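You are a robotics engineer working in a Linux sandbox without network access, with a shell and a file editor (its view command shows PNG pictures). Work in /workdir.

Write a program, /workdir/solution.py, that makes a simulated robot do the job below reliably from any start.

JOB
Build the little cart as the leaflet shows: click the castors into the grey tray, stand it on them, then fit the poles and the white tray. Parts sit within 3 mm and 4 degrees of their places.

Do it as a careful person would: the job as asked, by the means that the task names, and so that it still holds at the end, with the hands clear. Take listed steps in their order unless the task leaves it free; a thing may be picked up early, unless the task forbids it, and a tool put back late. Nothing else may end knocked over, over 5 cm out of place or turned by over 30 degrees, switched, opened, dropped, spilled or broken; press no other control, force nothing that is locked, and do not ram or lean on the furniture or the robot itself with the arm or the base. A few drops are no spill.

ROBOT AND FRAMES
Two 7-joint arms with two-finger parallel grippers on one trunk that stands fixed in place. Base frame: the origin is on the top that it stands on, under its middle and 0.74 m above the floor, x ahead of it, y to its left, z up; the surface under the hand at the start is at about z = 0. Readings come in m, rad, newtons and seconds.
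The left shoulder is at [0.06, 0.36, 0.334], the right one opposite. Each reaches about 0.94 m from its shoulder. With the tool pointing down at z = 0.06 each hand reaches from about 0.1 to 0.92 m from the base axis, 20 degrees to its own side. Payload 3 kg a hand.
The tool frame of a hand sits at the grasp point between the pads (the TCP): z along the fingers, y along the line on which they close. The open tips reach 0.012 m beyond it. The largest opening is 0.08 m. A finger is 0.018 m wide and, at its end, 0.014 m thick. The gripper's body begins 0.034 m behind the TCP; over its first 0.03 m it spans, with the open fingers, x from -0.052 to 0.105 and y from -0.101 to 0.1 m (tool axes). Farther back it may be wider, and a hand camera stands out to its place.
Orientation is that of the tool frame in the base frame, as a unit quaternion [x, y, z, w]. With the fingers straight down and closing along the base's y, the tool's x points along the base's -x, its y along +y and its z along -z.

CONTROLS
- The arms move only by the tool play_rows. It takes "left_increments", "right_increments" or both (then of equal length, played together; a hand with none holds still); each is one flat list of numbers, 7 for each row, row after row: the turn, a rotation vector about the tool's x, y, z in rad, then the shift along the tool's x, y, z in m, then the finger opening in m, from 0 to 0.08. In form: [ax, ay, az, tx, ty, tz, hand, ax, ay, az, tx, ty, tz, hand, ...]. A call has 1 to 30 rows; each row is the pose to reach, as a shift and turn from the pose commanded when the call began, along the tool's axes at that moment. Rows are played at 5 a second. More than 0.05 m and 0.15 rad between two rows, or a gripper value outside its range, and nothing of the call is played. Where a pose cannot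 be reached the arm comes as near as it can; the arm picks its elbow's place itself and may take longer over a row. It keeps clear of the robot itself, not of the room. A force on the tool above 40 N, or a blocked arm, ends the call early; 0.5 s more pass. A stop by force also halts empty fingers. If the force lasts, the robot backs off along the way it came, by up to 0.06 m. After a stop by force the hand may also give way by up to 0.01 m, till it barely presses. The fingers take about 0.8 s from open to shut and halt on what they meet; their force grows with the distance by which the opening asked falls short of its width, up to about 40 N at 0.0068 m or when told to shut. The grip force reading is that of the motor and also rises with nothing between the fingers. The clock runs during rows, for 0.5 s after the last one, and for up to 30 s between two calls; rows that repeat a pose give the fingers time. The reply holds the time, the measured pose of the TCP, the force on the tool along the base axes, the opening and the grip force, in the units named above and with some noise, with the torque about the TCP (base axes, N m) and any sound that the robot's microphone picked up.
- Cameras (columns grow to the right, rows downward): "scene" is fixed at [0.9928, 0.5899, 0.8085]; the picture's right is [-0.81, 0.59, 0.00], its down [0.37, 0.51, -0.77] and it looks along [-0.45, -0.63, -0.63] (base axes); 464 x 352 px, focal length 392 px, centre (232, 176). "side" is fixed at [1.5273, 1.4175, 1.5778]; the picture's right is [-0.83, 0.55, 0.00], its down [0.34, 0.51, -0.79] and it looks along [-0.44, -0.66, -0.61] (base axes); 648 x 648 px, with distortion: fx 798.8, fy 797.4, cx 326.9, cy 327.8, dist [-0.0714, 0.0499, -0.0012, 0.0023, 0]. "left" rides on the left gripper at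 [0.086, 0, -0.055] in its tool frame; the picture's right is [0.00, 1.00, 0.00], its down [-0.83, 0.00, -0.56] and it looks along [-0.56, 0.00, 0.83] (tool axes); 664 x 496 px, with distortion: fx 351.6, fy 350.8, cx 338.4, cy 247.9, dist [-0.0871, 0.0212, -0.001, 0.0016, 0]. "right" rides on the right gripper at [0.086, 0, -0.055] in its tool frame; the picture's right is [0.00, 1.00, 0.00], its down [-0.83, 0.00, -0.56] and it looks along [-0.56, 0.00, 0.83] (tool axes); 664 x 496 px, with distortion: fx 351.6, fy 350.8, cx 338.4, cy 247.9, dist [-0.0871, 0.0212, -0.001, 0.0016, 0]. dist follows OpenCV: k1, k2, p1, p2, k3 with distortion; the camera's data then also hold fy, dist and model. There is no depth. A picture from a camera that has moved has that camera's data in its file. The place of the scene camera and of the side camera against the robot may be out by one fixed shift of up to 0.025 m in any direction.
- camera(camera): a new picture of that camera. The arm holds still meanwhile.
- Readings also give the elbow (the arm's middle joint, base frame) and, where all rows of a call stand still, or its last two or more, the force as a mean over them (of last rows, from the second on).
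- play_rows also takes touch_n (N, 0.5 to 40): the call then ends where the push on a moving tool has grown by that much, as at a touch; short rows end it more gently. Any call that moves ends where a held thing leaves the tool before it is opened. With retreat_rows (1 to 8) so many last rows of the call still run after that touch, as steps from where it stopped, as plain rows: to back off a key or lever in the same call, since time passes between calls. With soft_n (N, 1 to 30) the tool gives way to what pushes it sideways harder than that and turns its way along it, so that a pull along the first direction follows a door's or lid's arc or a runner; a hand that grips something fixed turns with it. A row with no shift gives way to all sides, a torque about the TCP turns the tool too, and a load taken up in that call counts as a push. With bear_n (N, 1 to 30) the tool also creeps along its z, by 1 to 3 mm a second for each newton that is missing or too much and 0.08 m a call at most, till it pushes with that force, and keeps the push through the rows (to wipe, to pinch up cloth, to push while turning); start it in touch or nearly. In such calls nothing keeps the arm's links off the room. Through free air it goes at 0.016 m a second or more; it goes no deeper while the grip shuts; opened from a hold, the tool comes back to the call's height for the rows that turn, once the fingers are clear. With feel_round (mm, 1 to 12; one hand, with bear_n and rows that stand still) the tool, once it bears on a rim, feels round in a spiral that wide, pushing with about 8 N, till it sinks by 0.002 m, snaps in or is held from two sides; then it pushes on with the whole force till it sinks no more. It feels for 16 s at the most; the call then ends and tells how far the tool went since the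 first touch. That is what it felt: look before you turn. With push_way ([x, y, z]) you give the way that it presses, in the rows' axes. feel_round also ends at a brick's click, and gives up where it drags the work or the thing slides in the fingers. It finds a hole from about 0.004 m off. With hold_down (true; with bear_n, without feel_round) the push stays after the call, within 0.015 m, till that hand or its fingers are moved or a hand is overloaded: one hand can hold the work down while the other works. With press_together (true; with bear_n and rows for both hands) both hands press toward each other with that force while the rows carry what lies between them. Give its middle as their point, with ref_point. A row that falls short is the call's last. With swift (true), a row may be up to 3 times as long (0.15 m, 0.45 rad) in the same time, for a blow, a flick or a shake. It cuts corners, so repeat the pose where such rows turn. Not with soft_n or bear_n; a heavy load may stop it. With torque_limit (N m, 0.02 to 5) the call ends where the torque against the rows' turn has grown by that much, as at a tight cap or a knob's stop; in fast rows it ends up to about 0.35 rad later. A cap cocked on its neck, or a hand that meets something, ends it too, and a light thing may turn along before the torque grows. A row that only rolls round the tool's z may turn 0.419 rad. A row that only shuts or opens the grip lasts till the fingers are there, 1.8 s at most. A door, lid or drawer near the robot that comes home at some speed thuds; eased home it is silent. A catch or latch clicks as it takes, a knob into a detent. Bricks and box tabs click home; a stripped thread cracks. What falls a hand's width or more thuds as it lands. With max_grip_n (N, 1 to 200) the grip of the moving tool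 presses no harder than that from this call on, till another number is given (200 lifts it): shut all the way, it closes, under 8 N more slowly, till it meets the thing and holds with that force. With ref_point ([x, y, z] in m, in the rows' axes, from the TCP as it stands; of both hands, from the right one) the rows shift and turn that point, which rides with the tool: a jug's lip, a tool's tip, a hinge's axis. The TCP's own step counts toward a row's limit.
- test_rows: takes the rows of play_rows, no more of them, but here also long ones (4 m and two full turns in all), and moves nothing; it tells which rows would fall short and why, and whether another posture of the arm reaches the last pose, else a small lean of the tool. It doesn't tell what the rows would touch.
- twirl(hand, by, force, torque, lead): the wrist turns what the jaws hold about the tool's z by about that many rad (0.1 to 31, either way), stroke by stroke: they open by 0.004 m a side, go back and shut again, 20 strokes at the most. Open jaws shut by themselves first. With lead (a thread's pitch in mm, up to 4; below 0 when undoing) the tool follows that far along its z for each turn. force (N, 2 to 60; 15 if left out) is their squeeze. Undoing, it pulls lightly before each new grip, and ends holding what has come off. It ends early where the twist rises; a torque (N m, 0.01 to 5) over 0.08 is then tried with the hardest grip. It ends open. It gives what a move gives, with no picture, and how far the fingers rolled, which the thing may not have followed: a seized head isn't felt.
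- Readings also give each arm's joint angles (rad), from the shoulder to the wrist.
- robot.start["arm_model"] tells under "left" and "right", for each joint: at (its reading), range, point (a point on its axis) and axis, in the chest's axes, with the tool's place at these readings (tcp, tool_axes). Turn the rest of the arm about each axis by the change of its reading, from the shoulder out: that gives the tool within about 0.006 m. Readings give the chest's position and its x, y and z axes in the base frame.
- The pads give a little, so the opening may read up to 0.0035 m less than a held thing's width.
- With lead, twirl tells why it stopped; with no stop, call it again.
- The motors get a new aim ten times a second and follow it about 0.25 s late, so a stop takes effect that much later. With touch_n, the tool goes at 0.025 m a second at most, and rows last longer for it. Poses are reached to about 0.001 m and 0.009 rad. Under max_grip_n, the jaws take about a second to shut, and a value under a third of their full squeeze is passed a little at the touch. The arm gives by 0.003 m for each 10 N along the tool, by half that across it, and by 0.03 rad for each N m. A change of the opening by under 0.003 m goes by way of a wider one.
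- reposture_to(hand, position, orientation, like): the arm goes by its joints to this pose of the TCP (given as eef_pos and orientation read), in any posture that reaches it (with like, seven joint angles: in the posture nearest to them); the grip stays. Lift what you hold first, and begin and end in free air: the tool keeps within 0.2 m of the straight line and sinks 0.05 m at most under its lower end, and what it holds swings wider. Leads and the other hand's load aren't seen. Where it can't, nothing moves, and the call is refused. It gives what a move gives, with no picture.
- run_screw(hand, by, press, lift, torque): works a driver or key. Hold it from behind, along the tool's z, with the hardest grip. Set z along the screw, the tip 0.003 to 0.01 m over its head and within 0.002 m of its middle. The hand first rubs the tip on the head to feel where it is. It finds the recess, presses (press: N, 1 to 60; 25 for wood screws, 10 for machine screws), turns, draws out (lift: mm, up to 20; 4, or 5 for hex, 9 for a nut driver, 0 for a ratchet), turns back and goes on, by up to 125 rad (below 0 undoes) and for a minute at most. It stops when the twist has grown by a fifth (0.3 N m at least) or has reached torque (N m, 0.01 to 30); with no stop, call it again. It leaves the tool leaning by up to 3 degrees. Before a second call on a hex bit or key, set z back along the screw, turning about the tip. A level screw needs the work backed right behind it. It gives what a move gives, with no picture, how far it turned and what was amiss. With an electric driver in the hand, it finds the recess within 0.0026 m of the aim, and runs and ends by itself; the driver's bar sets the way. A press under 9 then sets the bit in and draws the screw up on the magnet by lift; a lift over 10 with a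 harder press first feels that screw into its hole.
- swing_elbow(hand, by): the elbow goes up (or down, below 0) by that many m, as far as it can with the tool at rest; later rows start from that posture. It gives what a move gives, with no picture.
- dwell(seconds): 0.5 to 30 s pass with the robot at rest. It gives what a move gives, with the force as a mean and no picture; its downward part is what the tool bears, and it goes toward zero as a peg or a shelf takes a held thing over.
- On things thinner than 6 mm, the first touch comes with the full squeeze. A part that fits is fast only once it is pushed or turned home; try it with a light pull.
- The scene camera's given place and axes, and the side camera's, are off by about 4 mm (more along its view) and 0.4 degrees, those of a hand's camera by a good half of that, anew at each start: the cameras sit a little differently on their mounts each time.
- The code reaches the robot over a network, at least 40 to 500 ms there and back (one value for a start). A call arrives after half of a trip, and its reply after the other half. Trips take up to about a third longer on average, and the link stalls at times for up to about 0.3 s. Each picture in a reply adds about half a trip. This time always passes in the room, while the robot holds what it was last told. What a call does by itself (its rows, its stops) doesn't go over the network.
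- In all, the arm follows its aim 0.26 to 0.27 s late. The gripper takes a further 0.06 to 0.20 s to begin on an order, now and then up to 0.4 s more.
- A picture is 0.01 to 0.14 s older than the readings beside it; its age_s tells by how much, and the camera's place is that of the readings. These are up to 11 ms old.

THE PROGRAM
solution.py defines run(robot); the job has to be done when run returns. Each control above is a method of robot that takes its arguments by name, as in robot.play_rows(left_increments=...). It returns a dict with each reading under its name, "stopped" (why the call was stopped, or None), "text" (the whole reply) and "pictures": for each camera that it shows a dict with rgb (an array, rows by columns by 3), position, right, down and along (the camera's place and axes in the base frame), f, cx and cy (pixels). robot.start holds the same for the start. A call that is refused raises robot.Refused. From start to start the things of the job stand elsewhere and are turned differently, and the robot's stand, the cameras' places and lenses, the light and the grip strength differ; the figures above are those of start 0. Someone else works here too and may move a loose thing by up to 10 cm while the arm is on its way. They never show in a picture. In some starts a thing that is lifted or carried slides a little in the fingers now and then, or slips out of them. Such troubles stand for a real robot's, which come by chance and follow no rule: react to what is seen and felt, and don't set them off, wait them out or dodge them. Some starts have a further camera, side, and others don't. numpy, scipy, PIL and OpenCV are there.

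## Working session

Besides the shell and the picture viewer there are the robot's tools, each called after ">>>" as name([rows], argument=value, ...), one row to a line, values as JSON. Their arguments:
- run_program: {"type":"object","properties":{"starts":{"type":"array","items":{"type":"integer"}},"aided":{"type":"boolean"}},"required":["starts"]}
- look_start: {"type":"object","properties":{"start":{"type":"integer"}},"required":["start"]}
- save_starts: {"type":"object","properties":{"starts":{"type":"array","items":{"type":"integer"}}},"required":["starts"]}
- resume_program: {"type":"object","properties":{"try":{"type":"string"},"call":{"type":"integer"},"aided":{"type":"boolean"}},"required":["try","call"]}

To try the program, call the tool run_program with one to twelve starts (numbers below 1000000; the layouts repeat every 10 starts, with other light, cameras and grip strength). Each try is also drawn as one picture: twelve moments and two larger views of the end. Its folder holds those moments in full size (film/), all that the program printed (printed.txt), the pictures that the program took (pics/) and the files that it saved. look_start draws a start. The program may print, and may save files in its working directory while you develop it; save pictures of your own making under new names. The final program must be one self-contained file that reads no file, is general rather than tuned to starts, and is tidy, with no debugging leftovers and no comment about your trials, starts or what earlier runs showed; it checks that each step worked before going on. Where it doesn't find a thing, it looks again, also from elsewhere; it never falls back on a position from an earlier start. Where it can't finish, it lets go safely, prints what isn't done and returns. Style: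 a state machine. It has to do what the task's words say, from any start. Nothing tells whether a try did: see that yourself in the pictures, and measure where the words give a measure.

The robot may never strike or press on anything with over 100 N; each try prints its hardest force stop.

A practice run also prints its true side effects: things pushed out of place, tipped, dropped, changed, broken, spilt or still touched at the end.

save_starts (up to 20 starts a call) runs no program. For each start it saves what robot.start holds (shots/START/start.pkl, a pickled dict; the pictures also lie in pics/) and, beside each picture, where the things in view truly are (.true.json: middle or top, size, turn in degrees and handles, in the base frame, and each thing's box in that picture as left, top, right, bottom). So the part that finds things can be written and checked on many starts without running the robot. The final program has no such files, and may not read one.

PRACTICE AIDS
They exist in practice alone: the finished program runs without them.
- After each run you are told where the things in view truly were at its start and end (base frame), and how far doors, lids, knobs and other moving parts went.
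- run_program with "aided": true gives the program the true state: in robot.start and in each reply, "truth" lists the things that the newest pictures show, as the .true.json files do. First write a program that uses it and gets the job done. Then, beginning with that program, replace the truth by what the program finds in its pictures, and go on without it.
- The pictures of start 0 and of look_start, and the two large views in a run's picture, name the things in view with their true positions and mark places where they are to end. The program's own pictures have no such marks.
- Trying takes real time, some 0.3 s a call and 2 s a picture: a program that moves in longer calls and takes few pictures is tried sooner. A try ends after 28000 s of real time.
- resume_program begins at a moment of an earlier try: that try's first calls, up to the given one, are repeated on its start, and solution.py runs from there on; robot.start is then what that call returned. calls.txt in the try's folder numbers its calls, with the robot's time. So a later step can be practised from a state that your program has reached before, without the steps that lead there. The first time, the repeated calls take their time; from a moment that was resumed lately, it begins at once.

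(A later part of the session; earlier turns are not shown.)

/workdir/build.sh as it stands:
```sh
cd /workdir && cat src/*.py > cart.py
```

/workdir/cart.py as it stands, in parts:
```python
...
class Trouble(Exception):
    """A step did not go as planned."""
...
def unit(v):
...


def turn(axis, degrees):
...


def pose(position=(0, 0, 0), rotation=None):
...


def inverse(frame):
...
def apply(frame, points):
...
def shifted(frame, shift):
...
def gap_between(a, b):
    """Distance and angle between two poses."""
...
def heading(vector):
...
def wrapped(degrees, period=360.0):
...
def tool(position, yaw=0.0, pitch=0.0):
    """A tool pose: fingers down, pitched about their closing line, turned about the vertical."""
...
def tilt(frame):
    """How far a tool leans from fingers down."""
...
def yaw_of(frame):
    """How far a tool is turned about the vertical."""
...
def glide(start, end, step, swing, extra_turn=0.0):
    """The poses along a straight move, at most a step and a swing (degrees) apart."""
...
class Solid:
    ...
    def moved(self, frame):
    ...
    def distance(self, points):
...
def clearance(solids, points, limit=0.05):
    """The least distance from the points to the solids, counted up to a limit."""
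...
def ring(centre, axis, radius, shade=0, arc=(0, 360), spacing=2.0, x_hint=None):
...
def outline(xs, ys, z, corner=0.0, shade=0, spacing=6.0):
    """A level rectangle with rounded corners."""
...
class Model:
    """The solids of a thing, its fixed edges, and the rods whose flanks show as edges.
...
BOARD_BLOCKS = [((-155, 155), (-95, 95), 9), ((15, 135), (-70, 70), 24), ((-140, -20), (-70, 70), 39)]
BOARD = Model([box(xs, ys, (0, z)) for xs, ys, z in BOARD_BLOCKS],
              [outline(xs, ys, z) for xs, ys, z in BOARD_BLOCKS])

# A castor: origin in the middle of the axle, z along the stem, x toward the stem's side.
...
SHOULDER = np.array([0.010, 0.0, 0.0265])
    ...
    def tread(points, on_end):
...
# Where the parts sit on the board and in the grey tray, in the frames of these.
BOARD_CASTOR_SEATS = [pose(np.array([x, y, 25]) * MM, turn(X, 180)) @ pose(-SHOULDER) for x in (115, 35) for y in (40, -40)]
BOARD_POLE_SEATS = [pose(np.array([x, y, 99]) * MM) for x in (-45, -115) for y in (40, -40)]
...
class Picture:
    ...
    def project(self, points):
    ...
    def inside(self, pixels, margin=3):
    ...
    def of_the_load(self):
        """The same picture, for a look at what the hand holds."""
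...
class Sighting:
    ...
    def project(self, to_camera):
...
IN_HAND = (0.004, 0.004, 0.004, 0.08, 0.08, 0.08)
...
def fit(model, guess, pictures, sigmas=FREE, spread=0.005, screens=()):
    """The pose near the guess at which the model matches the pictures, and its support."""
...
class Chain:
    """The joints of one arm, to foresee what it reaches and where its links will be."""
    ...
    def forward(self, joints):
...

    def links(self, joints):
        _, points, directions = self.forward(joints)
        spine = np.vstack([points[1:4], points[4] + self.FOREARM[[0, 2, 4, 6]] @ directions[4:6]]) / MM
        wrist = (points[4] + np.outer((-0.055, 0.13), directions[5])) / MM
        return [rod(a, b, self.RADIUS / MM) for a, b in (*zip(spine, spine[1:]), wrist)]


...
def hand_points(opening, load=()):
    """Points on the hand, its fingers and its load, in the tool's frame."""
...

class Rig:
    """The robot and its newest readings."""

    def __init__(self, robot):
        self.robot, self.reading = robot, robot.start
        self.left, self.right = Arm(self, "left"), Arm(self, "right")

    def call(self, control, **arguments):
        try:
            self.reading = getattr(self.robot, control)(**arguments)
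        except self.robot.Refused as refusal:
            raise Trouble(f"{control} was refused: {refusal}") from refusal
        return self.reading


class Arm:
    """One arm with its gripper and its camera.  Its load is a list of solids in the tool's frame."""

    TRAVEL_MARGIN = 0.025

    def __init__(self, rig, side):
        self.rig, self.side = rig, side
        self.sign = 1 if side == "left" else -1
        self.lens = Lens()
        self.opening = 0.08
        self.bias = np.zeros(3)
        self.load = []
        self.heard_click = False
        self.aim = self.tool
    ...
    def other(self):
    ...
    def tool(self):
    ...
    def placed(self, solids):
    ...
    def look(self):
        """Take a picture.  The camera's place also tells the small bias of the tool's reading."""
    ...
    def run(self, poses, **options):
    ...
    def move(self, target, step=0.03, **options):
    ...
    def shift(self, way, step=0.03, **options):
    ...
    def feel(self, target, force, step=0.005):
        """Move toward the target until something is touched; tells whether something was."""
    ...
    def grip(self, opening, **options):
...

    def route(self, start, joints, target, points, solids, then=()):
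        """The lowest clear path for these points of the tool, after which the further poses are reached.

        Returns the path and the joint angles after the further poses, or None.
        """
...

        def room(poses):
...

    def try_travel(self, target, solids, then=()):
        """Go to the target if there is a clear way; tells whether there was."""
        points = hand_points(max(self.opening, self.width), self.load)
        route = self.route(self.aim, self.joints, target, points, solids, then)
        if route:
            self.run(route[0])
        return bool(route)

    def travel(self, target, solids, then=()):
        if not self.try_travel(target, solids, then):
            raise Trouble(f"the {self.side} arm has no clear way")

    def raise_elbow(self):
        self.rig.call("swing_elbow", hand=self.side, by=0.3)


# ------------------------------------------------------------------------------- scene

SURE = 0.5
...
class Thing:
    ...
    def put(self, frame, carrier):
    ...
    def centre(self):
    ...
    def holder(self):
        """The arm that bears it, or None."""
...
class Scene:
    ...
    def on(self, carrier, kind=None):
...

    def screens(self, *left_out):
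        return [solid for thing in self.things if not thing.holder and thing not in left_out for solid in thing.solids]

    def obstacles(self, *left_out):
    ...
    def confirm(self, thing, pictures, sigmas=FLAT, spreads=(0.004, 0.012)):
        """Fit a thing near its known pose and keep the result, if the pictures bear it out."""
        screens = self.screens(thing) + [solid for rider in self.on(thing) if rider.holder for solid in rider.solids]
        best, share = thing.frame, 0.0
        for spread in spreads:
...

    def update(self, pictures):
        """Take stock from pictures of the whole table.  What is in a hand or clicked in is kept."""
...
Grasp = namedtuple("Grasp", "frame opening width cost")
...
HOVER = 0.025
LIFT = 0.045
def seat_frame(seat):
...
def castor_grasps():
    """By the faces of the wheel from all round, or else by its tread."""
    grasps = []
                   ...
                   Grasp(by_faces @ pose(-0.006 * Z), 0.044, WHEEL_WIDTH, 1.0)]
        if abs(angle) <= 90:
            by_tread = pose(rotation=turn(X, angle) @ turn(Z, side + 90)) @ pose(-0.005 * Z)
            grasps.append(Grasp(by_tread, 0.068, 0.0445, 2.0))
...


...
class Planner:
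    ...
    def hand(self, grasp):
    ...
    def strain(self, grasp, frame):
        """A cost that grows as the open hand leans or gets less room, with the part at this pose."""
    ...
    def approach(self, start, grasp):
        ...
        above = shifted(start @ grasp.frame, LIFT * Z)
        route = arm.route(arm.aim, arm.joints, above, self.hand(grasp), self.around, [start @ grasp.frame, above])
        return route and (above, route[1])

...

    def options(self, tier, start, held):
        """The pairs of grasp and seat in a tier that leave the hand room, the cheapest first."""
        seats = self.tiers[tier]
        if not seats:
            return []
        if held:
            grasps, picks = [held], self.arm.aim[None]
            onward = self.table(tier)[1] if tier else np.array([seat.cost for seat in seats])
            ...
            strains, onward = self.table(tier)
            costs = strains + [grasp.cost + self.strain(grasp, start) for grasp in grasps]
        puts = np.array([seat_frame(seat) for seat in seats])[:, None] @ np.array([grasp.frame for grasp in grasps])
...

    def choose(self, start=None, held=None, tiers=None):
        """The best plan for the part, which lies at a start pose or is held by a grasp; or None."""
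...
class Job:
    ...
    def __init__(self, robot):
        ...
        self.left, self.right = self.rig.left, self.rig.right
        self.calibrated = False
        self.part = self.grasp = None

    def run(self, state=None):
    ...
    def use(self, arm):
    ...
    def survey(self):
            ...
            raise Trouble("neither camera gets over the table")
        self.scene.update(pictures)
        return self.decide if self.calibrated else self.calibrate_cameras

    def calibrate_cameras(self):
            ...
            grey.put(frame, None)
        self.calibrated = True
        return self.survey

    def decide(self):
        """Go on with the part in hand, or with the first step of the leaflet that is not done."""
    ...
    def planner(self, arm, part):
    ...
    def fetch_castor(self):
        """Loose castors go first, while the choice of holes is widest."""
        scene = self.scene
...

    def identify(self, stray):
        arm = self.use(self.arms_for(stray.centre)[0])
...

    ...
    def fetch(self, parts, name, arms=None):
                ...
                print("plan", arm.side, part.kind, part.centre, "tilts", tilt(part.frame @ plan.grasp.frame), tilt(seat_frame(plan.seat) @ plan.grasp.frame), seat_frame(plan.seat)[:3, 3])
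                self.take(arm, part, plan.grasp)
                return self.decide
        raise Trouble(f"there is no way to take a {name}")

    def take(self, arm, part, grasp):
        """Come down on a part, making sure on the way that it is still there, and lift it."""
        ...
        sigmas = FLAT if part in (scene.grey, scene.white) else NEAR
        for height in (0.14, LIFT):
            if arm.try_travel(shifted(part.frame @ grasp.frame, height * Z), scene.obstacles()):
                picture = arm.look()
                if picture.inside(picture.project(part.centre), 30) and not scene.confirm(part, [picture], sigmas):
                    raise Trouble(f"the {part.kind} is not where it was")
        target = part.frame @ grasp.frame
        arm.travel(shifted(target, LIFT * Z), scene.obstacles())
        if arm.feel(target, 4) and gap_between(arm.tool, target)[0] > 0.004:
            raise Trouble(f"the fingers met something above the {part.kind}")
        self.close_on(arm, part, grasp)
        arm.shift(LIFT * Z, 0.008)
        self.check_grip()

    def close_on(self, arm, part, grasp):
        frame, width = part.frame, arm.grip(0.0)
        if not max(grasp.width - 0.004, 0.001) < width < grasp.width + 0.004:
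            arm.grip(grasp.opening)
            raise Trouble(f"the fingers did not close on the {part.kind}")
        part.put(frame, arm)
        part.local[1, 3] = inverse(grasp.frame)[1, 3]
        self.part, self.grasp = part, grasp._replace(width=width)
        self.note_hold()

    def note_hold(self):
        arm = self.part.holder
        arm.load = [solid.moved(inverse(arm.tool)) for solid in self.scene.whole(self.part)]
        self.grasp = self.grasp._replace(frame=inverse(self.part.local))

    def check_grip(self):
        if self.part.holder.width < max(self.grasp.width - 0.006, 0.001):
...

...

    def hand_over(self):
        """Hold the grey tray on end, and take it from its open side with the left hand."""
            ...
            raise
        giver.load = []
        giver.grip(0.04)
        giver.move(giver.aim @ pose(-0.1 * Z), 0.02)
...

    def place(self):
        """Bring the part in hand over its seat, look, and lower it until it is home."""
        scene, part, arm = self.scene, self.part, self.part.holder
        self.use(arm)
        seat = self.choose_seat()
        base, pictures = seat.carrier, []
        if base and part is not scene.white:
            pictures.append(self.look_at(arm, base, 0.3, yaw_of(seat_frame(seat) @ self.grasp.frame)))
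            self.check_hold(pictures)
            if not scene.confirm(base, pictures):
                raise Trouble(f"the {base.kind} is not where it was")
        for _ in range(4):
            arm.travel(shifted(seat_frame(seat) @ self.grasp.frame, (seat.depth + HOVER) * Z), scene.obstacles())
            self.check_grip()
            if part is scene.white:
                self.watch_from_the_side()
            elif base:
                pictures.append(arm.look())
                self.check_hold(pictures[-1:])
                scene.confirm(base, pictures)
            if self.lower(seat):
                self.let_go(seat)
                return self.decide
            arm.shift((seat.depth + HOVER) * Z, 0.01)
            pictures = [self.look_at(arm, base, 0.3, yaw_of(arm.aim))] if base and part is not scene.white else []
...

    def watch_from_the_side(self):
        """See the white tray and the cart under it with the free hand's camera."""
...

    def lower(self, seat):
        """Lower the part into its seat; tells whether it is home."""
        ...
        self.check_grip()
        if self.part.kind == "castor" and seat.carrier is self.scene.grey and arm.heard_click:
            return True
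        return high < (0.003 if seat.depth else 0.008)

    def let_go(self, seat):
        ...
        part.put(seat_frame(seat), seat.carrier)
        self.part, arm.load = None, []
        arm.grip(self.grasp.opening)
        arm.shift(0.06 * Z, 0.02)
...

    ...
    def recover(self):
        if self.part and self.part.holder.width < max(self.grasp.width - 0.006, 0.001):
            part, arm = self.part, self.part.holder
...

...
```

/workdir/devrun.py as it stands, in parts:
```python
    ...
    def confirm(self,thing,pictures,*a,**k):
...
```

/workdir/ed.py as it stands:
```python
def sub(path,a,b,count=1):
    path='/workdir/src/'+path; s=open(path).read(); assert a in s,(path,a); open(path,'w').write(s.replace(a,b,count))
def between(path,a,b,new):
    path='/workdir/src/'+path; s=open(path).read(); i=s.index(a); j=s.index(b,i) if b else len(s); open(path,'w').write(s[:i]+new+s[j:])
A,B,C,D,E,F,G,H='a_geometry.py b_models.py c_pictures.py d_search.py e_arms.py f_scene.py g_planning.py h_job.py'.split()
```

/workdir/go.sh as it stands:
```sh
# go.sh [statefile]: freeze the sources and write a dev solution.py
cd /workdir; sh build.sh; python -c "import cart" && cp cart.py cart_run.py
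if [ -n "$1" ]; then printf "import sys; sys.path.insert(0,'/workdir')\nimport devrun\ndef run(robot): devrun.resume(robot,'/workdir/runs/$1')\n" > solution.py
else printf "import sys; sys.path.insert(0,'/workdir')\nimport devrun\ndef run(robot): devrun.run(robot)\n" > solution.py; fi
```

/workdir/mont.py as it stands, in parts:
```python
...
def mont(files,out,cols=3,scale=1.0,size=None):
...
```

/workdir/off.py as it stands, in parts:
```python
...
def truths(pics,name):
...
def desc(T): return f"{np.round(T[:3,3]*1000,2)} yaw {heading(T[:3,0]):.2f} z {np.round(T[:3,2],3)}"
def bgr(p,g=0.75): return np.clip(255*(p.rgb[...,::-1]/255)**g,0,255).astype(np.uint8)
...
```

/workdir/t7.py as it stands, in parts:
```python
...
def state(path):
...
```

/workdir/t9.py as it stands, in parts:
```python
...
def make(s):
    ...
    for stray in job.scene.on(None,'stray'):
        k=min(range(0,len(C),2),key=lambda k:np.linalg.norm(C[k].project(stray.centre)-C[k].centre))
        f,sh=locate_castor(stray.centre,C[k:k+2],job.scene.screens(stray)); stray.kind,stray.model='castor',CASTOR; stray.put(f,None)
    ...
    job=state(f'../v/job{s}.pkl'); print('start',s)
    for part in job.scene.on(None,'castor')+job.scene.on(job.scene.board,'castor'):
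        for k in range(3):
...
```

```bash
cd /workdir; python - <<'X'
from ed import *
sub(E,'''    def links(self, joints):''','''    def swings(self, joints):
        """Postures with the tool at rest and the elbow ever farther to either side, and the forearm's places up to each."""
        def toward(side, joints, places):
            for step in range(12):
                _, points, directions = self.forward(joints)
                free = np.linalg.svd(np.vstack([np.cross(directions, frame[:3, 3] - points).T, directions.T]))[2][-1]
                sideways = unit(np.cross(points[4] - points[1], points[3] - points[1]))
                speed = free[:3] @ np.cross(directions[:3], points[3] - points[:3]) @ sideways
                followed = self.follow([frame], joints + side * free * np.clip(0.015 / speed, -0.3, 0.3))
                if followed is None:
                    return
                joints, places = followed[0], places + [followed[1]]
                if step % 3 == 2:
                    yield joints, np.array(places)

        frame = self.forward(joints)[0]
        return filter(None, itertools.chain(*itertools.zip_longest(toward(1, joints, []), toward(-1, joints, []))))

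    def links(self, joints):''')
between(E,"    def route(self, start","    def travel(self",'''    def try_travel(self, target, solids, then=()):
        """Go to the target if there is a clear way; tells whether there was."""
        route = Router(self, hand_points(max(self.opening, self.width), self.load), solids).route(
            self.aim, self.joints, target, then)
        if route is None:
            return False
        self.run(route.path)
        if route.descent:
            self.rig.call("reposture_to", hand=self.side, position=(self.aim[:3, 3] - self.bias).tolist(),
                          orientation=Rotation.from_matrix(self.aim[:3, :3]).as_quat().tolist(), like=route.posture.tolist())
            print("  swing", route.posture, self.joints)
            self.aim = self.tool
            self.run(route.descent)
        print("  joints miss", np.abs(self.chain.follow(list(then[::-1]) + [target], route.joints)[0] - self.joints).max().round(2))
        return True

''')
sub(E,"    TRAVEL_MARGIN = 0.025\n\n","")
sub(E,"class Rig:\n",'''# A route is a path, and the joint angles at the end.  It may go on with a swing of the elbow
# to another posture and a descent.
Route = namedtuple("Route", "path joints posture descent", defaults=(None, None))


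class Router:
    """Finds ways among the solids for an arm and for some points that ride on its tool."""

    MARGIN = 0.025

    def __init__(self, arm, points, solids):
        self.chain, self.points = arm.chain, points
        self.solids = solids + arm.other.solids + arm.other.placed(arm.other.load)

    def room(self, poses):
        return clearance(self.solids, np.array([apply(frame, self.points) for frame in poses]), 0.03)

    def forearm_clear(self, places):
        return clearance(self.solids, places, 0.1) > Chain.RADIUS + 0.01

    def follow(self, path, joints, watched):
        """The joint angles after a path, if the forearm is clear at the watched poses; else None."""
        followed = self.chain.follow(path, joints)
        return followed[0] if followed and self.forearm_clear(followed[1][watched:]) else None

    def direct(self, start, joints, target, then):
        """The lowest way up, across and down to the target, after which the further poses are reached."""
        spin = wrapped(yaw_of(target) - yaw_of(start))
        for extra_turn in (0.0, -360.0 * np.sign(spin)):
            if self.follow(glide(start, target, 0.1, 30, extra_turn) + then, joints, -1 - len(then)) is None:
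                continue
            end_margin = min(0.008, self.room([start]), self.room([target])) - 0.002
            for height in np.arange(max(start[2, 3], target[2, 3]), 0.56, 0.025):
                lifted, above = (shifted(end, (height - end[2, 3]) * Z) for end in (start, target))
                rise, across = glide(start, lifted, 0.02, 7), glide(lifted, above, 0.03, 6, extra_turn)
                descent = glide(above, target, 0.015, 7)
                if self.room(across) < self.MARGIN:
                    continue
                if self.room(rise + descent) < end_margin or self.follow(rise + across[::3] + descent, joints, -1) is None:
                    break
                reached = self.follow(rise + across + descent + then, joints, len(rise))
                if reached is not None:
                    return Route(rise + across + descent, reached)
        return None

    def route(self, start, joints, target, then=()):
        """A direct way, or else one that comes down from above with the elbow swung aside; or None."""
        direct = self.direct(start, joints, target, list(then))
        if direct or target[2, 3] > 0.25:
            return direct
        above = shifted(target, max(0.1, 0.25 - target[2, 3]) * Z)
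        descent = glide(above, target, 0.015, 7)
        first = self.room(descent) > min(0.008, self.room([target])) - 0.002 and self.direct(start, joints, above, [])
        for posture, places in self.chain.swings(first.joints) if first else ():
            reached = self.follow(descent + list(then), posture, 0) if self.forearm_clear(places) else None
            if reached is not None:
                return Route(first.path, reached, posture, descent)
        return None


class Rig:
''')
between(G,"        route = arm.route(arm.aim","    def options",'''        route = Router(arm, self.hand(grasp), self.around).route(arm.aim, arm.joints, above, [start @ grasp.frame, above])
        return route and (above, route.joints)

    def carries(self, lifted, joints, grasp, seat):
        there = seat_frame(seat) @ grasp.frame
        load = hand_points(grasp.width, [solid.moved(inverse(grasp.frame)) for solid in self.own])
        return Router(self.arm, load, self.around).route(lifted, joints, shifted(there, (seat.depth + HOVER) * Z), [there])

''')
sub(G,'''        if not seats:
            return []
        if held:
''','''        first = [0.0] if held else [grasp.cost + self.strain(grasp, start) for grasp in self.grasps]
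        if not seats or np.isinf(first).all():
            return []
        if held:
''')
sub(G,"strains + [grasp.cost + self.strain(grasp, start) for grasp in grasps]","strains + first")
sub(G,'''        if abs(angle) <= 90:
''','''        if 60 <= angle <= 120:
            grasps += [Grasp(by_faces @ pose(-0.003 * Z, turn(Z, skew)), 0.064, 0.045, 3.0) for skew in (-20, 20)]
        if abs(angle) <= 90:
''')
sub(G,'"""By the faces of the wheel from all round, or else by its tread."""','"""By the faces of the wheel from all round; where room is short, askew or by the tread."""')
X
sed -i "s/k=min(range(0,len(C),2)/if not C or stray.centre[0]<0.26: job.scene.things.remove(stray); continue\n        k=min(range(0,len(C),2)/; s/job.scene.on(None,'castor')+job.scene.on(job.scene.board,'castor')/job.scene.on(job.scene.board,'castor')+job.scene.on(None,'castor')/" t9.py; rm v/job1.pkl
sh build.sh; (python t9.py 0 1 2 3 4 > v/o1.txt 2>&1 &  sleep 1; python t9.py 5 6 7 8 9 > v/o2.txt 2>&1; wait); cat v/o1.txt v/o2.txt | paste - - | sed 's/right castor//; s/  */ /g' | cut -c1-250
```

```text
start 0	 [ 0.6151 -0.3629 0.0518] [-0.0017 -0.001 -1. ] time 0.2 1.0 [4, 12, 112] 274
 tilts 0 0 yaws 179 174 (0.056, 0.036, 0.0) seat grey tray [0.3836 0.0611 0.0686] [ 0.0001 -0. -1. ]	 [ 0.6147 -0.4433 0.0529] [ 0.0009 0.0044 -1. ] time 0.2 1.0 [3, 24, 112] 274
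 tilts 10 10 yaws 180 174 (0.056, 0.036, 0.0) seat grey tray [ 0.3563 -0.1853 0.0686] [ 0.0001 -0. -1. ]	 [ 0.5346 -0.363 0.0522] [-0.0005 -0.0025 -1. ] time 0.2 0.7 [2, 36, 112] 274
 tilts 10 10 yaws 180 174 (0.056, 0.036, 0.0) seat grey tray [ 0.5133 -0.2028 0.0686] [ 0.0001 -0. -1. ]	 [ 0.5572 -0.5263 0.0213] [ 0.881 -0.466 0.0813] time 0.2 14.4 [1, 48, 112] 274
 tilts 15 16 yaws -28 180 (0.044, 0.036, 1.0) seat None [ 0.64 -0.25 0.0225] [-0.9976 0. 0.0698]	 [ 0.64 -0.25 0.0225] [-0.9976 0. 0.0698] time 0.2 3.0 [1, 48, 112] 274
 tilts 44 50 yaws 0 -60 (0.056, 0.036, 0.3) seat board [ 0.6196 -0.3545 0.0519] [-0.0001 0.0001 -1. ]	 [ 0.6196 -0.3545 0.0519] [-0.0001 0.0001 -1. ] time 0.1 0.2 [1, 36, 112] 274
 tilts 0 0 yaws 120 174 (0.056, 0.036, 0.0) seat grey tray [0.5406 0.0437 0.0686] [ 0.0001 -0. -1. ]	start 1
 [ 0.6156 -0.4436 0.0526] [-0.001 -0.0027 -1. ] time 0.1 0.3 [4, 24, 112] 274	 tilts 0 0 yaws 0 0 (0.056, 0.036, 0.0) seat grey tray [ 0.4119 -0.2167 0.0685] [ 0.0001 -0.0002 -1. ]
 [ 0.5355 -0.4434 0.0526] [ 0.0008 0.0021 -1. ] time 0.1 0.7 [3, 36, 112] 274	 tilts 10 10 yaws 180 180 (0.056, 0.036, 0.0) seat grey tray [0.4124 0.0313 0.0685] [ 0.0001 -0.0002 -1. ]
 [0.2473 0.1032 0.0368] [-0.7299 -0.6085 -0.3116] time 0.2 0.2 [2, 48, 112] 274	right castor [ 0.3286 -0.5218 0.0205] [-0.9908 0.1144 0.0727] time 0.2 11.9 [2, 48, 112] 274
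 tilts 4 4 yaws -7 0 (0.056, 0.036, 0.3) seat None [ 0.58 -0.55 0.0225] [-0.9976 0. 0.0698]	 [ 0.58 -0.55 0.0225] [-0.9976 0. 0.0698] time 0.1 0.5 [2, 48, 112] 274
 tilts 54 40 yaws 0 0 (0.056, 0.036, 0.3) seat grey tray [0.5704 0.031 0.0685] [ 0.0001 -0.0002 -1. ]	 [ 0.709 -0.1949 0.0198] [0.1011 0.9725 0.21 ] time 0.1 2.0 [1, 48, 112] 274
 tilts 52 50 yaws -96 -90 (0.044, 0.036, 1.0) seat board [ 0.6259 -0.3537 0.0521] [-0. 0.0001 -1. ]	 [ 0.6259 -0.3537 0.0521] [-0. 0.0001 -1. ] time 0.2 0.2 [1, 36, 112] 274
 tilts 0 0 yaws 90 180 (0.056, 0.036, 0.0) seat grey tray [ 0.5699 -0.217 0.0685] [ 0.0001 -0.0002 -1. ]	start 2
 [ 0.6168 -0.3637 0.0521] [-0.0017 -0.0114 -0.9999] time 0.2 0.4 [4, 0, 112] 274	 tilts 1 0 yaws 0 -6 (0.056, 0.036, 0.0) seat grey tray [0.4061 0.0736 0.0685] [-0.0001 -0.0002 -1. ]
 [ 0.6167 -0.4435 0.0529] [-0.0007 0.0025 -1. ] time 0.2 0.7 [3, 12, 112] 274	 tilts 0 0 yaws 179 174 (0.056, 0.036, 0.0) seat grey tray [ 0.3823 -0.1732 0.0685] [-0.0001 -0.0002 -1. ]
 [ 0.535 -0.3637 0.0526] [ 0.0015 -0.0112 -0.9999] time 0.2 0.5 [2, 24, 112] 274	 tilts 1 0 yaws 180 174 (0.056, 0.036, 0.3) seat grey tray [ 0.5396 -0.1884 0.0685] [-0.0001 -0.0002 -1. ]
 [ 0.5348 -0.4434 0.0526] [ 0.0012 0.0036 -1. ] time 0.2 0.4 [1, 36, 112] 274	 tilts 10 10 yaws -180 174 (0.056, 0.036, 0.0) seat grey tray [0.5634 0.0585 0.0685] [-0.0001 -0.0002 -1. ]
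start 3	 [ 0.6147 -0.4431 0.0524] [-0.0026 0.0048 -1. ] time 0.2 0.5 [4, 24, 112] 274
 tilts 0 0 yaws 0 0 (0.056, 0.036, 0.0) seat grey tray [0.4007 0.0378 0.0683] [ 0.0001 0.0001 -1. ]	 [ 0.5352 -0.4429 0.0524] [-0.0009 0.0061 -1. ] time 0.2 0.6 [3, 36, 112] 274
 tilts 10 10 yaws -180 -180 (0.056, 0.036, 0.0) seat grey tray [ 0.4009 -0.2102 0.0683] [ 0.0001 0.0001 -1. ]	 [ 0.3341 -0.3587 0.0229] [-0.7038 0.1002 -0.7033] time 0.1 0.2 [2, 48, 112] 274
 [ 0.5418 -0.6094 0.0213] [ 0.5519 -0.8309 0.0711] time 0.1 13.7 [2, 48, 112] 274	 tilts 34 34 yaws 124 0 (0.056, 0.036, 0.3) seat None [ 0.52 -0.55 0.0225] [-0.9976 0. 0.0698]
 [ 0.52 -0.55 0.0225] [-0.9976 0. 0.0698] time 0.2 0.6 [2, 48, 112] 274	 tilts 54 40 yaws 0 0 (0.056, 0.036, 0.3) seat grey tray [0.5587 0.0379 0.0683] [ 0.0001 0.0001 -1. ]
start 4	 [ 0.6158 -0.3632 0.052 ] [ 0.0001 -0.0079 -1. ] time 0.1 0.3 [4, 0, 112] 274
 tilts 0 0 yaws 0 1 (0.056, 0.036, 0.3) seat grey tray [0.3782 0.0459 0.0687] [ 0.0001 -0. -1. ]	 [ 0.6148 -0.443 0.0524] [-0.0021 0.0033 -1. ] time 0.1 0.3 [3, 12, 112] 274
 tilts 0 0 yaws 1 1 (0.056, 0.036, 0.0) seat grey tray [ 0.3809 -0.2021 0.0687] [ 0.0001 -0. -1. ]	 [ 0.535 -0.3629 0.0523] [ 0. -0.0079 -1. ] time 0.1 0.5 [2, 24, 112] 274
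 tilts 10 10 yaws 180 -179 (0.056, 0.036, 0.0) seat grey tray [0.5361 0.0477 0.0687] [ 0.0001 -0. -1. ]	 [ 0.5346 -0.4429 0.0526] [ 0.002 0.0041 -1. ] time 0.1 0.3 [1, 36, 112] 274
 tilts 10 10 yaws 180 -179 (0.056, 0.036, 0.0) seat grey tray [ 0.5389 -0.2003 0.0687] [ 0.0001 -0. -1. ]	start 5
 [ 0.6149 -0.4425 0.0524] [ 0.0006 0.0041 -1. ] time 0.1 0.3 [4, 24, 112] 274	 tilts 0 0 yaws 0 0 (0.056, 0.036, 0.0) seat grey tray [ 0.3688 -0.2034 0.0686] [ 0.0001 0.0004 -1. ]
 [ 0.5346 -0.3628 0.053 ] [ 0.0009 -0.0094 -1. ] time 0.1 0.3 [3, 36, 112] 274	 tilts 10 10 yaws 180 180 (0.056, 0.036, 0.0) seat grey tray [0.369 0.0446 0.0687] [ 0.0001 0.0004 -1. ]
 [ 0.4452 -0.5002 0.0324] [-0.0223 -0.4699 -0.8824] time 0.2 1.0 [2, 48, 112] 274	 tilts 22 50 yaws 88 180 (0.056, 0.036, 0.3) seat grey tray [ 0.5268 -0.2035 0.0686] [ 0.0001 0.0004 -1. ]
 [ 0.6936 -0.4164 0.0207] [-0.0222 -0.9982 0.0556] time 0.2 11.3 [1, 48, 112] 274	 tilts 3 4 yaws 89 0 (0.044, 0.036, 1.0) seat None [ 0.64 -0.25 0.0225] [-0.9976 0. 0.0698]
 [ 0.64 -0.25 0.0225] [-0.9976 0. 0.0698] time 0.2 3.5 [1, 48, 111] 274	 tilts 44 50 yaws 0 -60 (0.056, 0.036, 0.3) seat board [ 0.6198 -0.354 0.052 ] [ 0. 0.0001 -1. ]
 [ 0.6198 -0.354 0.052 ] [ 0. 0.0001 -1. ] time 0.2 0.3 [1, 36, 112] 274	 tilts 0 0 yaws 120 180 (0.056, 0.036, 0.0) seat grey tray [0.527 0.0445 0.0687] [ 0.0001 0.0004 -1. ]
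start 6	 [ 0.6154 -0.3638 0.0522] [-0.002 -0.0108 -0.9999] time 0.2 0.5 [4, 12, 111] 274
 tilts 1 0 yaws -1 0 (0.056, 0.036, 0.0) seat grey tray [0.4109 0.0307 0.0684] [ 0.0001 0. -1. ]	 [ 0.6154 -0.4436 0.053 ] [-0.0005 0.0033 -1. ] time 0.2 0.4 [3, 24, 111] 274
 tilts 0 0 yaws 0 0 (0.056, 0.036, 0.0) seat grey tray [ 0.4111 -0.2173 0.0684] [ 0.0001 0. -1. ]	 [ 0.5354 -0.3637 0.0522] [ 0.0019 -0.0063 -1. ] time 0.1 0.4 [2, 36, 111] 274
 tilts 10 10 yaws -180 -180 (0.056, 0.036, 0.0) seat grey tray [0.5689 0.0308 0.0684] [ 0.0001 0. -1. ]	 [ 0.3708 -0.6107 0.0223] [-0.7282 -0.6806 0.0802] time 0.1 13.5 [1, 48, 112] 274
 tilts 15 14 yaws -117 -115 (0.064, 0.045, 3.0) seat None [ 0.58 -0.61 0.0225] [-0.7054 -0.7054 0.0698]	 [ 0.58 -0.61 0.0225] [-0.7054 -0.7054 0.0698] time 0.2 4.6 [1, 48, 112] 274
 tilts 54 40 yaws 45 30 (0.056, 0.036, 0.3) seat board [ 0.617 -0.4484 0.0518] [ 0. 0.0001 -1. ]	 [ 0.617 -0.4484 0.0518] [ 0. 0.0001 -1. ] time 0.2 0.3 [1, 36, 112] 274
 tilts 0 0 yaws 30 0 (0.056, 0.036, 0.0) seat grey tray [ 0.5691 -0.2172 0.0684] [ 0.0001 0. -1. ]	start 7
 [ 0.6138 -0.4931 0.0527] [-0.0009 0.0002 -1. ] time 0.2 0.5 [4, 24, 112] 274	 tilts 0 0 yaws 0 -2 (0.056, 0.036, 0.0) seat grey tray [ 0.3774 -0.2457 0.0685] [ 0.0001 0.0002 -1. ]
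 [ 0.5339 -0.493 0.0527] [ 0.0003 -0.0003 -1. ] time 0.2 0.6 [3, 36, 112] 274	 tilts 10 10 yaws -180 178 (0.056, 0.036, 0.0) seat grey tray [0.3859 0.0022 0.0685] [ 0.0001 0.0002 -1. ]
 [ 0.4489 -0.5488 0.0332] [-0.0506 -0.4673 -0.8827] time 0.4 0.8 [2, 48, 112] 274	 tilts 22 50 yaws 85 178 (0.056, 0.036, 0.3) seat grey tray [ 0.5354 -0.251 0.0685] [ 0.0001 0.0002 -1. ]
 [ 0.5789 -0.3333 0.0212] [-0.9708 0.129 0.2022] time 0.2 9.1 [1, 48, 112] 274	 tilts 2 6 yaws -7 -45 (0.044, 0.036, 1.0) seat None [ 0.64 -0.25 0.0225] [-0.7054 0.7054 0.0698]
 [ 0.64 -0.25 0.0225] [-0.7054 0.7054 0.0698] time 0.2 0.3 [1, 48, 112] 274	 tilts 54 40 yaws -45 -2 (0.056, 0.036, 0.3) seat grey tray [ 0.5438 -0.0032 0.0685] [ 0.0001 0.0002 -1. ]
start 8	 [ 0.6149 -0.3617 0.0517] [-0.0034 -0.009 -1. ] time 0.2 0.4 [4, 12, 111] 274
 tilts 1 0 yaws 0 -2 (0.056, 0.036, 0.0) seat grey tray [0.3846 0.0548 0.0685] [ 0. 0.0002 -1. ]	 [ 0.6149 -0.4418 0.0526] [ 0.0001 0.0059 -1. ] time 0.1 0.6 [3, 24, 111] 274
 tilts 10 10 yaws -180 178 (0.056, 0.036, 0.0) seat grey tray [ 0.3743 -0.193 0.0684] [ 0. 0.0002 -1. ]	 [ 0.5345 -0.442 0.0526] [ 0.0032 0.0038 -1. ] time 0.1 0.2 [2, 36, 111] 274
 tilts 10 10 yaws 179 178 (0.056, 0.036, 0.0) seat grey tray [ 0.5322 -0.1995 0.0684] [ 0. 0.0002 -1. ]	 [ 0.5506 -0.5484 0.0217] [ 0.8685 -0.4893 0.0787] time 0.1 12.7 [1, 48, 112] 274
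 tilts 6 6 yaws -30 -135 (0.056, 0.036, 0.3) seat None [ 0.64 -0.55 0.0225] [-0.7054 -0.7054 0.0698]	 [ 0.64 -0.55 0.0225] [-0.7054 -0.7054 0.0698] time 0.2 0.2 [1, 48, 112] 274
 tilts 54 40 yaws 45 -2 (0.056, 0.036, 0.3) seat grey tray [0.5424 0.0483 0.0685] [ 0. 0.0002 -1. ]	start 9
 [ 0.6161 -0.3634 0.0525] [-0.0011 -0.0098 -1. ] time 0.1 0.4 [4, 12, 112] 274	 tilts 1 0 yaws -1 -3 (0.056, 0.036, 0.3) seat grey tray [ 0.38 -0.1967 0.0686] [ 0.0001 -0. -1. ]
 [ 0.6156 -0.443 0.0523] [ 0.0001 0.0024 -1. ] time 0.2 0.3 [3, 24, 112] 274	 tilts 0 0 yaws 0 -3 (0.056, 0.036, 0.0) seat grey tray [0.3924 0.051 0.0686] [ 0.0001 -0. -1. ]
 [ 0.5352 -0.443 0.0525] [ 0.0016 0.0061 -1. ] time 0.1 0.3 [2, 36, 112] 274	 tilts 10 10 yaws 180 177 (0.056, 0.036, 0.0) seat grey tray [ 0.5378 -0.2046 0.0686] [ 0.0001 -0. -1. ]
 [ 0.3732 -0.5921 0.0235] [-0.7347 -0.6471 0.2035] time 0.2 12.3 [1, 48, 112] 274	 tilts 32 24 yaws 41 0 (0.056, 0.036, 0.3) seat None [ 0.52 -0.55 0.0225] [-0.9976 0. 0.0698]
 [ 0.52 -0.55 0.0225] [-0.9976 0. 0.0698] time 0.2 0.6 [1, 48, 112] 274	 tilts 54 40 yaws 0 -3 (0.056, 0.036, 0.3) seat grey tray [0.5502 0.0431 0.0686] [ 0.0001 -0. -1. ]
```

```bash
cd /workdir; cat > t8.py <<'E'
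from t7 import *
job=state(f'../v/job3.pkl')
part=[p for p in job.scene.on(None,'castor') if p.centre[0]<0.4][0]
pl=job.planner(job.right,part); arm=job.right
print(desc(job.scene.leaflet.frame),job.scene.leaflet.half)
for g in pl.grasps:
    T=part.frame@g.frame
    if tilt(T)<56 and g.cost in(0.3,1.0):
        pts=apply(T,pl.hand(g)); d=[s.distance(pts).min() for s in pl.around]; k=int(np.argmin(d))
        print(g[1:],round(tilt(T)),round(heading(-T[:3,2])),'yaw',round(yaw_of(T)),round(d[k],4),k,pl.around[k].frame[:3,3])
pics,l=load('008_start3')
print([(t['centre'],t['yaw'],t.get('size')) for t in truths(pics,'leaf')])
mont([bgr(p) for p in pics if p.tag=='survey'],'v/a.png',2)
E
python t8.py
```

```text
[177.63 -30.    96.36] yaw 0.00 z [-0.407  0.     0.914] [0.1  0.31 0.15]
(0.056, 0.036, 0.3) 55 171 yaw -8 -0.0622 2 [ 0.1776 -0.03    0.0964]
(0.044, 0.036, 1.0) 55 171 yaw -8 -0.0627 2 [ 0.1776 -0.03    0.0964]
(0.056, 0.036, 0.3) 55 171 yaw 172 -0.0843 2 [ 0.1776 -0.03    0.0964]
(0.044, 0.036, 1.0) 55 171 yaw 172 -0.0863 2 [ 0.1776 -0.03    0.0964]
(0.056, 0.036, 0.3) 45 170 yaw -9 -0.056 2 [ 0.1776 -0.03    0.0964]
(0.044, 0.036, 1.0) 45 170 yaw -9 -0.0564 2 [ 0.1776 -0.03    0.0964]
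(0.056, 0.036, 0.3) 45 170 yaw 171 -0.065 2 [ 0.1776 -0.03    0.0964]
(0.044, 0.036, 1.0) 45 170 yaw 171 -0.0664 2 [ 0.1776 -0.03    0.0964]
(0.056, 0.036, 0.3) 35 170 yaw -9 -0.0467 2 [ 0.1776 -0.03    0.0964]
(0.044, 0.036, 1.0) 35 170 yaw -9 -0.0474 2 [ 0.1776 -0.03    0.0964]
(0.056, 0.036, 0.3) 35 170 yaw 171 -0.0467 2 [ 0.1776 -0.03    0.0964]
(0.044, 0.036, 1.0) 35 170 yaw 171 -0.0474 2 [ 0.1776 -0.03    0.0964]
(0.056, 0.036, 0.3) 25 169 yaw -9 -0.0255 2 [ 0.1776 -0.03    0.0964]
(0.044, 0.036, 1.0) 25 169 yaw -9 -0.0255 2 [ 0.1776 -0.03    0.0964]
(0.056, 0.036, 0.3) 25 169 yaw 171 -0.0255 2 [ 0.1776 -0.03    0.0964]
(0.044, 0.036, 1.0) 25 169 yaw 171 -0.0255 2 [ 0.1776 -0.03    0.0964]
(0.056, 0.036, 0.3) 15 168 yaw -9 -0.018 2 [ 0.1776 -0.03    0.0964]
(0.044, 0.036, 1.0) 15 168 yaw -9 -0.0182 2 [ 0.1776 -0.03    0.0964]
(0.056, 0.036, 0.3) 15 168 yaw 171 -0.012 2 [ 0.1776 -0.03    0.0964]
(0.044, 0.036, 1.0) 15 168 yaw 171 -0.0122 2 [ 0.1776 -0.03    0.0964]
(0.056, 0.036, 0.3) 5 162 yaw -9 -0.0169 2 [ 0.1776 -0.03    0.0964]
(0.044, 0.036, 1.0) 5 162 yaw -9 -0.017 2 [ 0.1776 -0.03    0.0964]
(0.056, 0.036, 0.3) 5 162 yaw 171 -0.0099 2 [ 0.1776 -0.03    0.0964]
(0.044, 0.036, 1.0) 5 162 yaw 171 -0.0099 2 [ 0.1776 -0.03    0.0964]
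(0.056, 0.036, 0.3) 5 0 yaw -9 -0.0152 2 [ 0.1776 -0.03    0.0964]
(0.044, 0.036, 1.0) 5 0 yaw -9 -0.0152 2 [ 0.1776 -0.03    0.0964]
(0.056, 0.036, 0.3) 5 0 yaw 171 -0.0082 2 [ 0.1776 -0.03    0.0964]
(0.044, 0.036, 1.0) 5 0 yaw 171 -0.0069 2 [ 0.1776 -0.03    0.0964]
(0.056, 0.036, 0.3) 15 -6 yaw -9 -0.0131 2 [ 0.1776 -0.03    0.0964]
(0.044, 0.036, 1.0) 15 -6 yaw -9 -0.013 2 [ 0.1776 -0.03    0.0964]
(0.056, 0.036, 0.3) 15 -6 yaw 171 -0.0061 8 [ 0.3945 -0.3622  0.0992]
(0.044, 0.036, 1.0) 15 -6 yaw 171 -0.0067 8 [ 0.3945 -0.3622  0.0992]
(0.056, 0.036, 0.3) 25 -7 yaw -9 -0.0095 2 [ 0.1776 -0.03    0.0964]
(0.044, 0.036, 1.0) 25 -7 yaw -9 -0.0065 2 [ 0.1776 -0.03    0.0964]
(0.056, 0.036, 0.3) 25 -7 yaw 171 -0.0135 5 [ 0.4302 -0.4023  0.0197]
(0.044, 0.036, 1.0) 25 -7 yaw 171 -0.0099 5 [ 0.4302 -0.4023  0.0197]
(0.056, 0.036, 0.3) 35 -8 yaw -9 -0.0121 5 [ 0.4302 -0.4023  0.0197]
(0.044, 0.036, 1.0) 35 -8 yaw -9 -0.0088 5 [ 0.4302 -0.4023  0.0197]
(0.056, 0.036, 0.3) 35 -8 yaw 171 -0.0183 5 [ 0.4302 -0.4023  0.0197]
(0.044, 0.036, 1.0) 35 -8 yaw 171 -0.0194 5 [ 0.4302 -0.4023  0.0197]
(0.056, 0.036, 0.3) 45 -8 yaw -9 -0.0173 5 [ 0.4302 -0.4023  0.0197]
(0.044, 0.036, 1.0) 45 -8 yaw -9 -0.0184 5 [ 0.4302 -0.4023  0.0197]
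(0.056, 0.036, 0.3) 45 -8 yaw 171 -0.0192 5 [ 0.4302 -0.4023  0.0197]
(0.044, 0.036, 1.0) 45 -8 yaw 171 -0.0191 5 [ 0.4302 -0.4023  0.0197]
(0.056, 0.036, 0.3) 55 -8 yaw -9 -0.0194 5 [ 0.4302 -0.4023  0.0197]
(0.044, 0.036, 1.0) 55 -8 yaw -9 -0.0187 5 [ 0.4302 -0.4023  0.0197]
(0.056, 0.036, 0.3) 55 -8 yaw 171 -0.0288 0 [ 0.5  0.  -0.5]
(0.044, 0.036, 1.0) 55 -8 yaw 171 -0.0265 0 [ 0.5  0.  -0.5]
[([0.161, -0.069, 0.133], 89.0, [0.42, 0.193, 0.265])]
```

View /workdir/v/a.png

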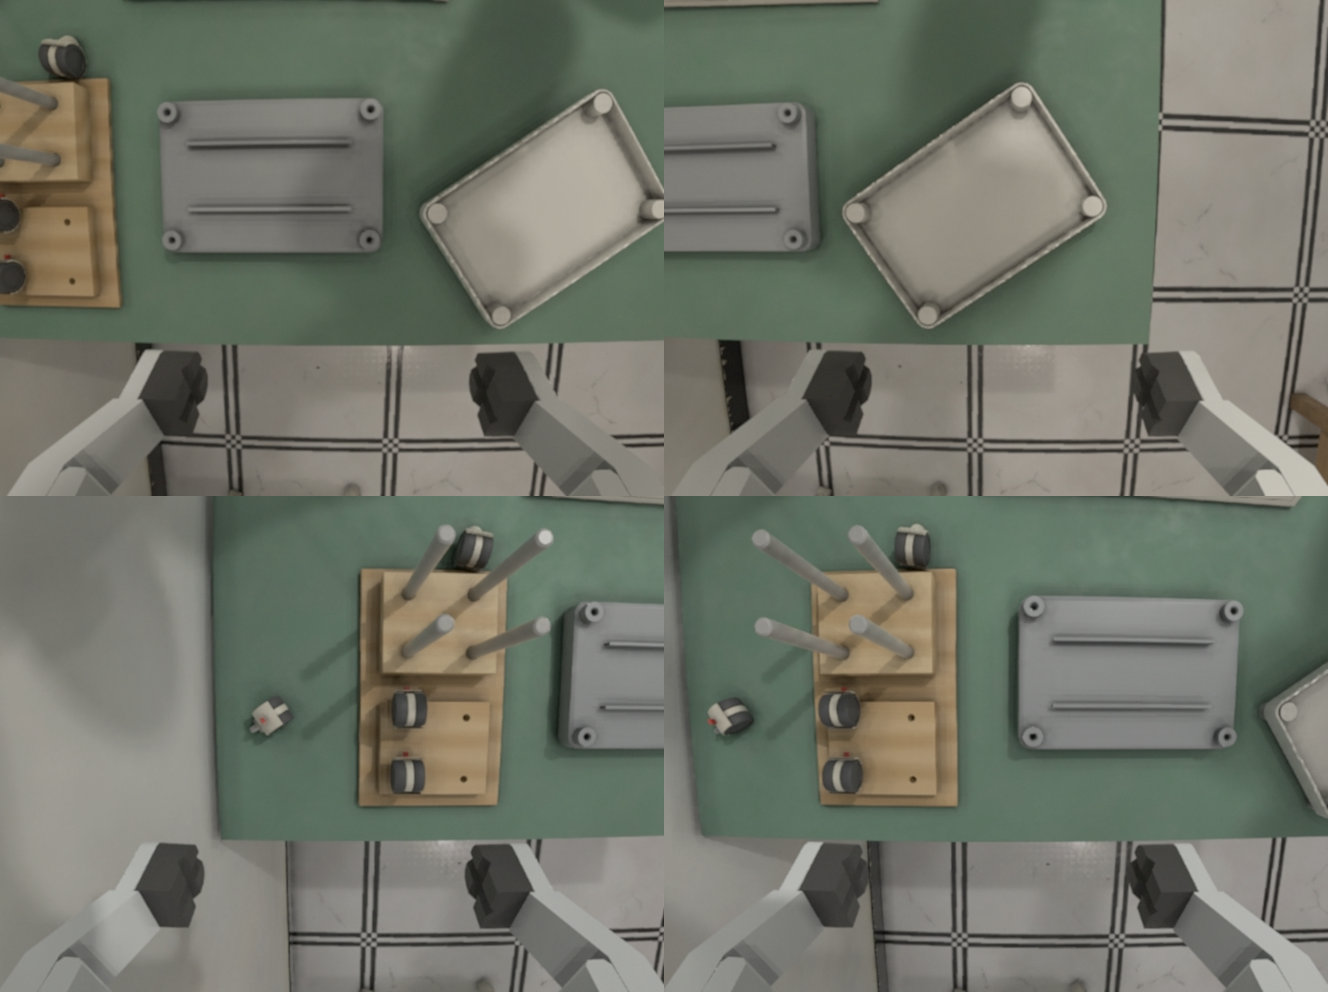

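```bash
cd /workdir; python - <<'X'
from ed import *
sub(B,'''              [outline(xs, ys, z) for xs, ys, z in BOARD_BLOCKS])''','''              [outline(xs, ys, z) for xs, ys, z in BOARD_BLOCKS]
              + [ring((x, y, 24), Z, 4.65, 1, spacing=1.5) for x, y in BOARD_HOLES])''')
sub(B,"BOARD = Model(","BOARD_HOLES = [(x, y) for x in (115, 35) for y in (40, -40)]\nBOARD = Model(")
sub(B,"pose(-SHOULDER) for x in (115, 35) for y in (40, -40)]","pose(-SHOULDER) for x, y in BOARD_HOLES]")
sub(H,"        self.part = self.grasp = None\n","        self.part = self.grasp = self.seat = None\n        self.misses = 0\n")
sub(H,'''        self.calibrated = True
        return self.survey
''','''        self.calibrated = True
        self.scene.update(self.overview)
        return self.decide
''')
sub(H,"        self.scene.update(pictures)\n","        self.overview = pictures\n        self.scene.update(pictures)\n")
sub(H,"        self.calibrated = False\n","        self.calibrated = False\n        self.overview = []\n")
between(H,'        """Loose castors go first',"    def identify",'''        """Those on the board go first, which makes room for the loose ones."""
        scene = self.scene
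        if not scene.on(scene.board, "castor"):
            for stray in scene.on(None, "stray"):
                self.identify(stray)
        return self.fetch(scene.on(scene.board, "castor") + scene.on(None, "castor"), "castor")

''')
sub(H,"                self.take(arm, part, plan.grasp)\n","                self.seat, self.misses = plan.seat, 0\n                self.take(arm, part, plan.grasp)\n")
between(H,"        for height in (0.14, LIFT):","    def note_hold",'''        for height in (0.14, LIFT):
            target = part.frame @ grasp.frame
            if arm.try_travel(shifted(target, height * Z), scene.obstacles(), [target] * (height == LIFT)):
                picture = arm.look()
                if picture.inside(picture.project(part.centre), 30) and not scene.confirm(part, [picture], sigmas):
                    raise Trouble(f"the {part.kind} is not where it was")
        target = part.frame @ grasp.frame
        arm.travel(shifted(target, LIFT * Z), scene.obstacles(), [target])
        if arm.feel(target, 4) and gap_between(arm.tool, target)[0] > 0.004:
            arm.shift(LIFT * Z, 0.01)
            raise Trouble(f"the fingers met something above the {part.kind}")
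        self.close_on(arm, part, grasp)
        arm.shift(LIFT * Z, 0.008)
        self.check_grip()

    def close_on(self, arm, part, grasp):
        frame, width = part.frame, arm.grip(0.0)
        if not max(0.7 * grasp.width - 0.002, 0.001) < width < grasp.width + 0.005:
            arm.grip(grasp.opening)
            raise Trouble(f"the fingers did not close on the {part.kind}")
        part.put(frame, arm)
        part.local[1, 3] = inverse(grasp.frame)[1, 3]
        self.part, self.grasp = part, grasp._replace(width=width)
        self.note_hold()

''')
between(H,"    def check_grip(self):","    def hand_over",'''    def holds(self):
        return self.part.holder.width > max(0.6 * self.grasp.width, 0.001)

    def check_grip(self):
        if not self.holds():
            raise Trouble(f"the {self.part.kind} has slipped out of the fingers")

    def check_hold(self, pictures):
        """See how the part lies in the fingers now: it may have slid out a little, or else sideways, or turned."""
        self.check_grip()
        part, hand = self.part, self.part.holder.tool
        pictures, screens = [picture.of_the_load() for picture in pictures], self.scene.screens() + self.scene.riding(part)
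        outward = [pose(z * Z) for z in (0, 0.007, 0.014, 0.021)]
        otherwise = [slide @ change for slide in outward for change in
                     [pose(x * X) for x in (-0.016, -0.008, 0.008, 0.016)]
                     + [pose(rotation=turn(axis, angle)) for axis in (Y, Z) for angle in (-18, 18)]]
        for changes in (outward, otherwise):
            fits = [fit(part.model, hand @ change @ part.local, pictures, IN_HAND, 0.004, screens) for change in changes]
            print("    hold", np.round([share for _, share in fits], 2))
            frame, share = fit(part.model, max(fits, key=lambda found: found[1])[0], pictures, IN_HAND, 0.002, screens)
            if share > SURE:
                print("    hold changed", share, np.round((inverse(hand) @ frame - part.local)[:3, 3] * 1000, 1), round(gap_between(frame, part.frame)[1], 1))
                part.put(frame, part.holder)
                self.note_hold()
                return
        raise Trouble(f"it does not show how the {part.kind} lies in the fingers")

    # ---- placing

    def choose_seat(self):
        """The seat that was planned for the part in hand, or another if that one no longer does."""
        arm, planner = self.part.holder, self.planner(self.part.holder, self.part)
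        if not (self.seat and np.isfinite(planner.strain(self.grasp, seat_frame(self.seat)))
                and planner.carries(arm.aim, arm.joints, self.grasp, self.seat)):
            plan = planner.choose(held=self.grasp)
            if plan is None:
                raise Trouble(f"there is no way to put the {self.part.kind} anywhere")
            self.seat = plan.seat
            print("new seat", seat_frame(self.seat)[:3, 3])
        return self.seat

''')
sub(H,"        giver.load = []\n","        giver.load, self.seat = [], None\n")
between(H,"    def place(self):","    def watch_from_the_side",'''    def place(self):
        """Bring the part in hand over its seat, look, and lower it until it is home."""
        scene, part, arm = self.scene, self.part, self.use(self.part.holder)
        seat = self.choose_seat()
        goal = seat_frame(seat) @ self.grasp.frame
        arm.travel(shifted(goal, (seat.depth + HOVER) * Z), scene.obstacles(), [goal])
        self.check_grip()
        if part is scene.white:
            self.watch_from_the_side()
        else:
            picture = arm.look()
            self.check_hold([picture])
            if seat.carrier and not scene.confirm(seat.carrier, [picture]):
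                raise Trouble(f"the {seat.carrier.kind} is not where it was")
        distance, angle = gap_between(goal, seat_frame(seat) @ self.grasp.frame)
        if distance < 0.008 and angle < 6 and self.lower(seat):
            self.let_go(seat)
            return self.decide
        self.misses += 1
        if self.misses % 5 == 0:
            raise Trouble(f"the {part.kind} does not go home")
        return self.place

''')
sub(H,'''        if self.part.kind == "castor" and seat.carrier is self.scene.grey and arm.heard_click:
            return True
        return high < (0.003 if seat.depth else 0.008)
''','''        must_click = self.part.kind == "castor" and seat.carrier is self.scene.grey
        if arm.heard_click if must_click else high < 0.004:
            return True
        arm.move(shifted(goal, (seat.depth + HOVER) * Z), 0.008)
        return False
''')
sub(H,"        self.part, arm.load = None, []\n        arm.grip","        self.part, self.seat, arm.load = None, None, []\n        arm.grip")
sub(H,"if self.part and self.part.holder.width < max(self.grasp.width - 0.006, 0.001):","if self.part and not self.holds():")
sub(F,'''    def screens(self, *left_out):''','''    def riding(self, thing):
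        """The solids that are carried along with a thing in a hand."""
        return [solid for rider in self.on(thing) if rider.holder for solid in rider.solids]

    def screens(self, *left_out):''')
sub(F,"self.screens(thing) + [solid for rider in self.on(thing) if rider.holder for solid in rider.solids]","self.screens(thing) + self.riding(thing)")
X
sed -i 's/pickle.dump((name,job),open(f.state{spy.calls}.pkl.,.wb.));/ov=job.overview; job.overview=ov if not job.calibrated else []; pickle.dump((name,job),open(f"state{spy.calls}.pkl","wb")); job.overview=ov;/' devrun.py; grep -n overview devrun.py | cut -c1-150; echo 4 > setbacks; sh go.sh
```

```text
16:            ov=job.overview; job.overview=ov if not job.calibrated else []; pickle.dump((name,job),open(f"state{spy.calls}.pkl","wb")); job.overvie
```

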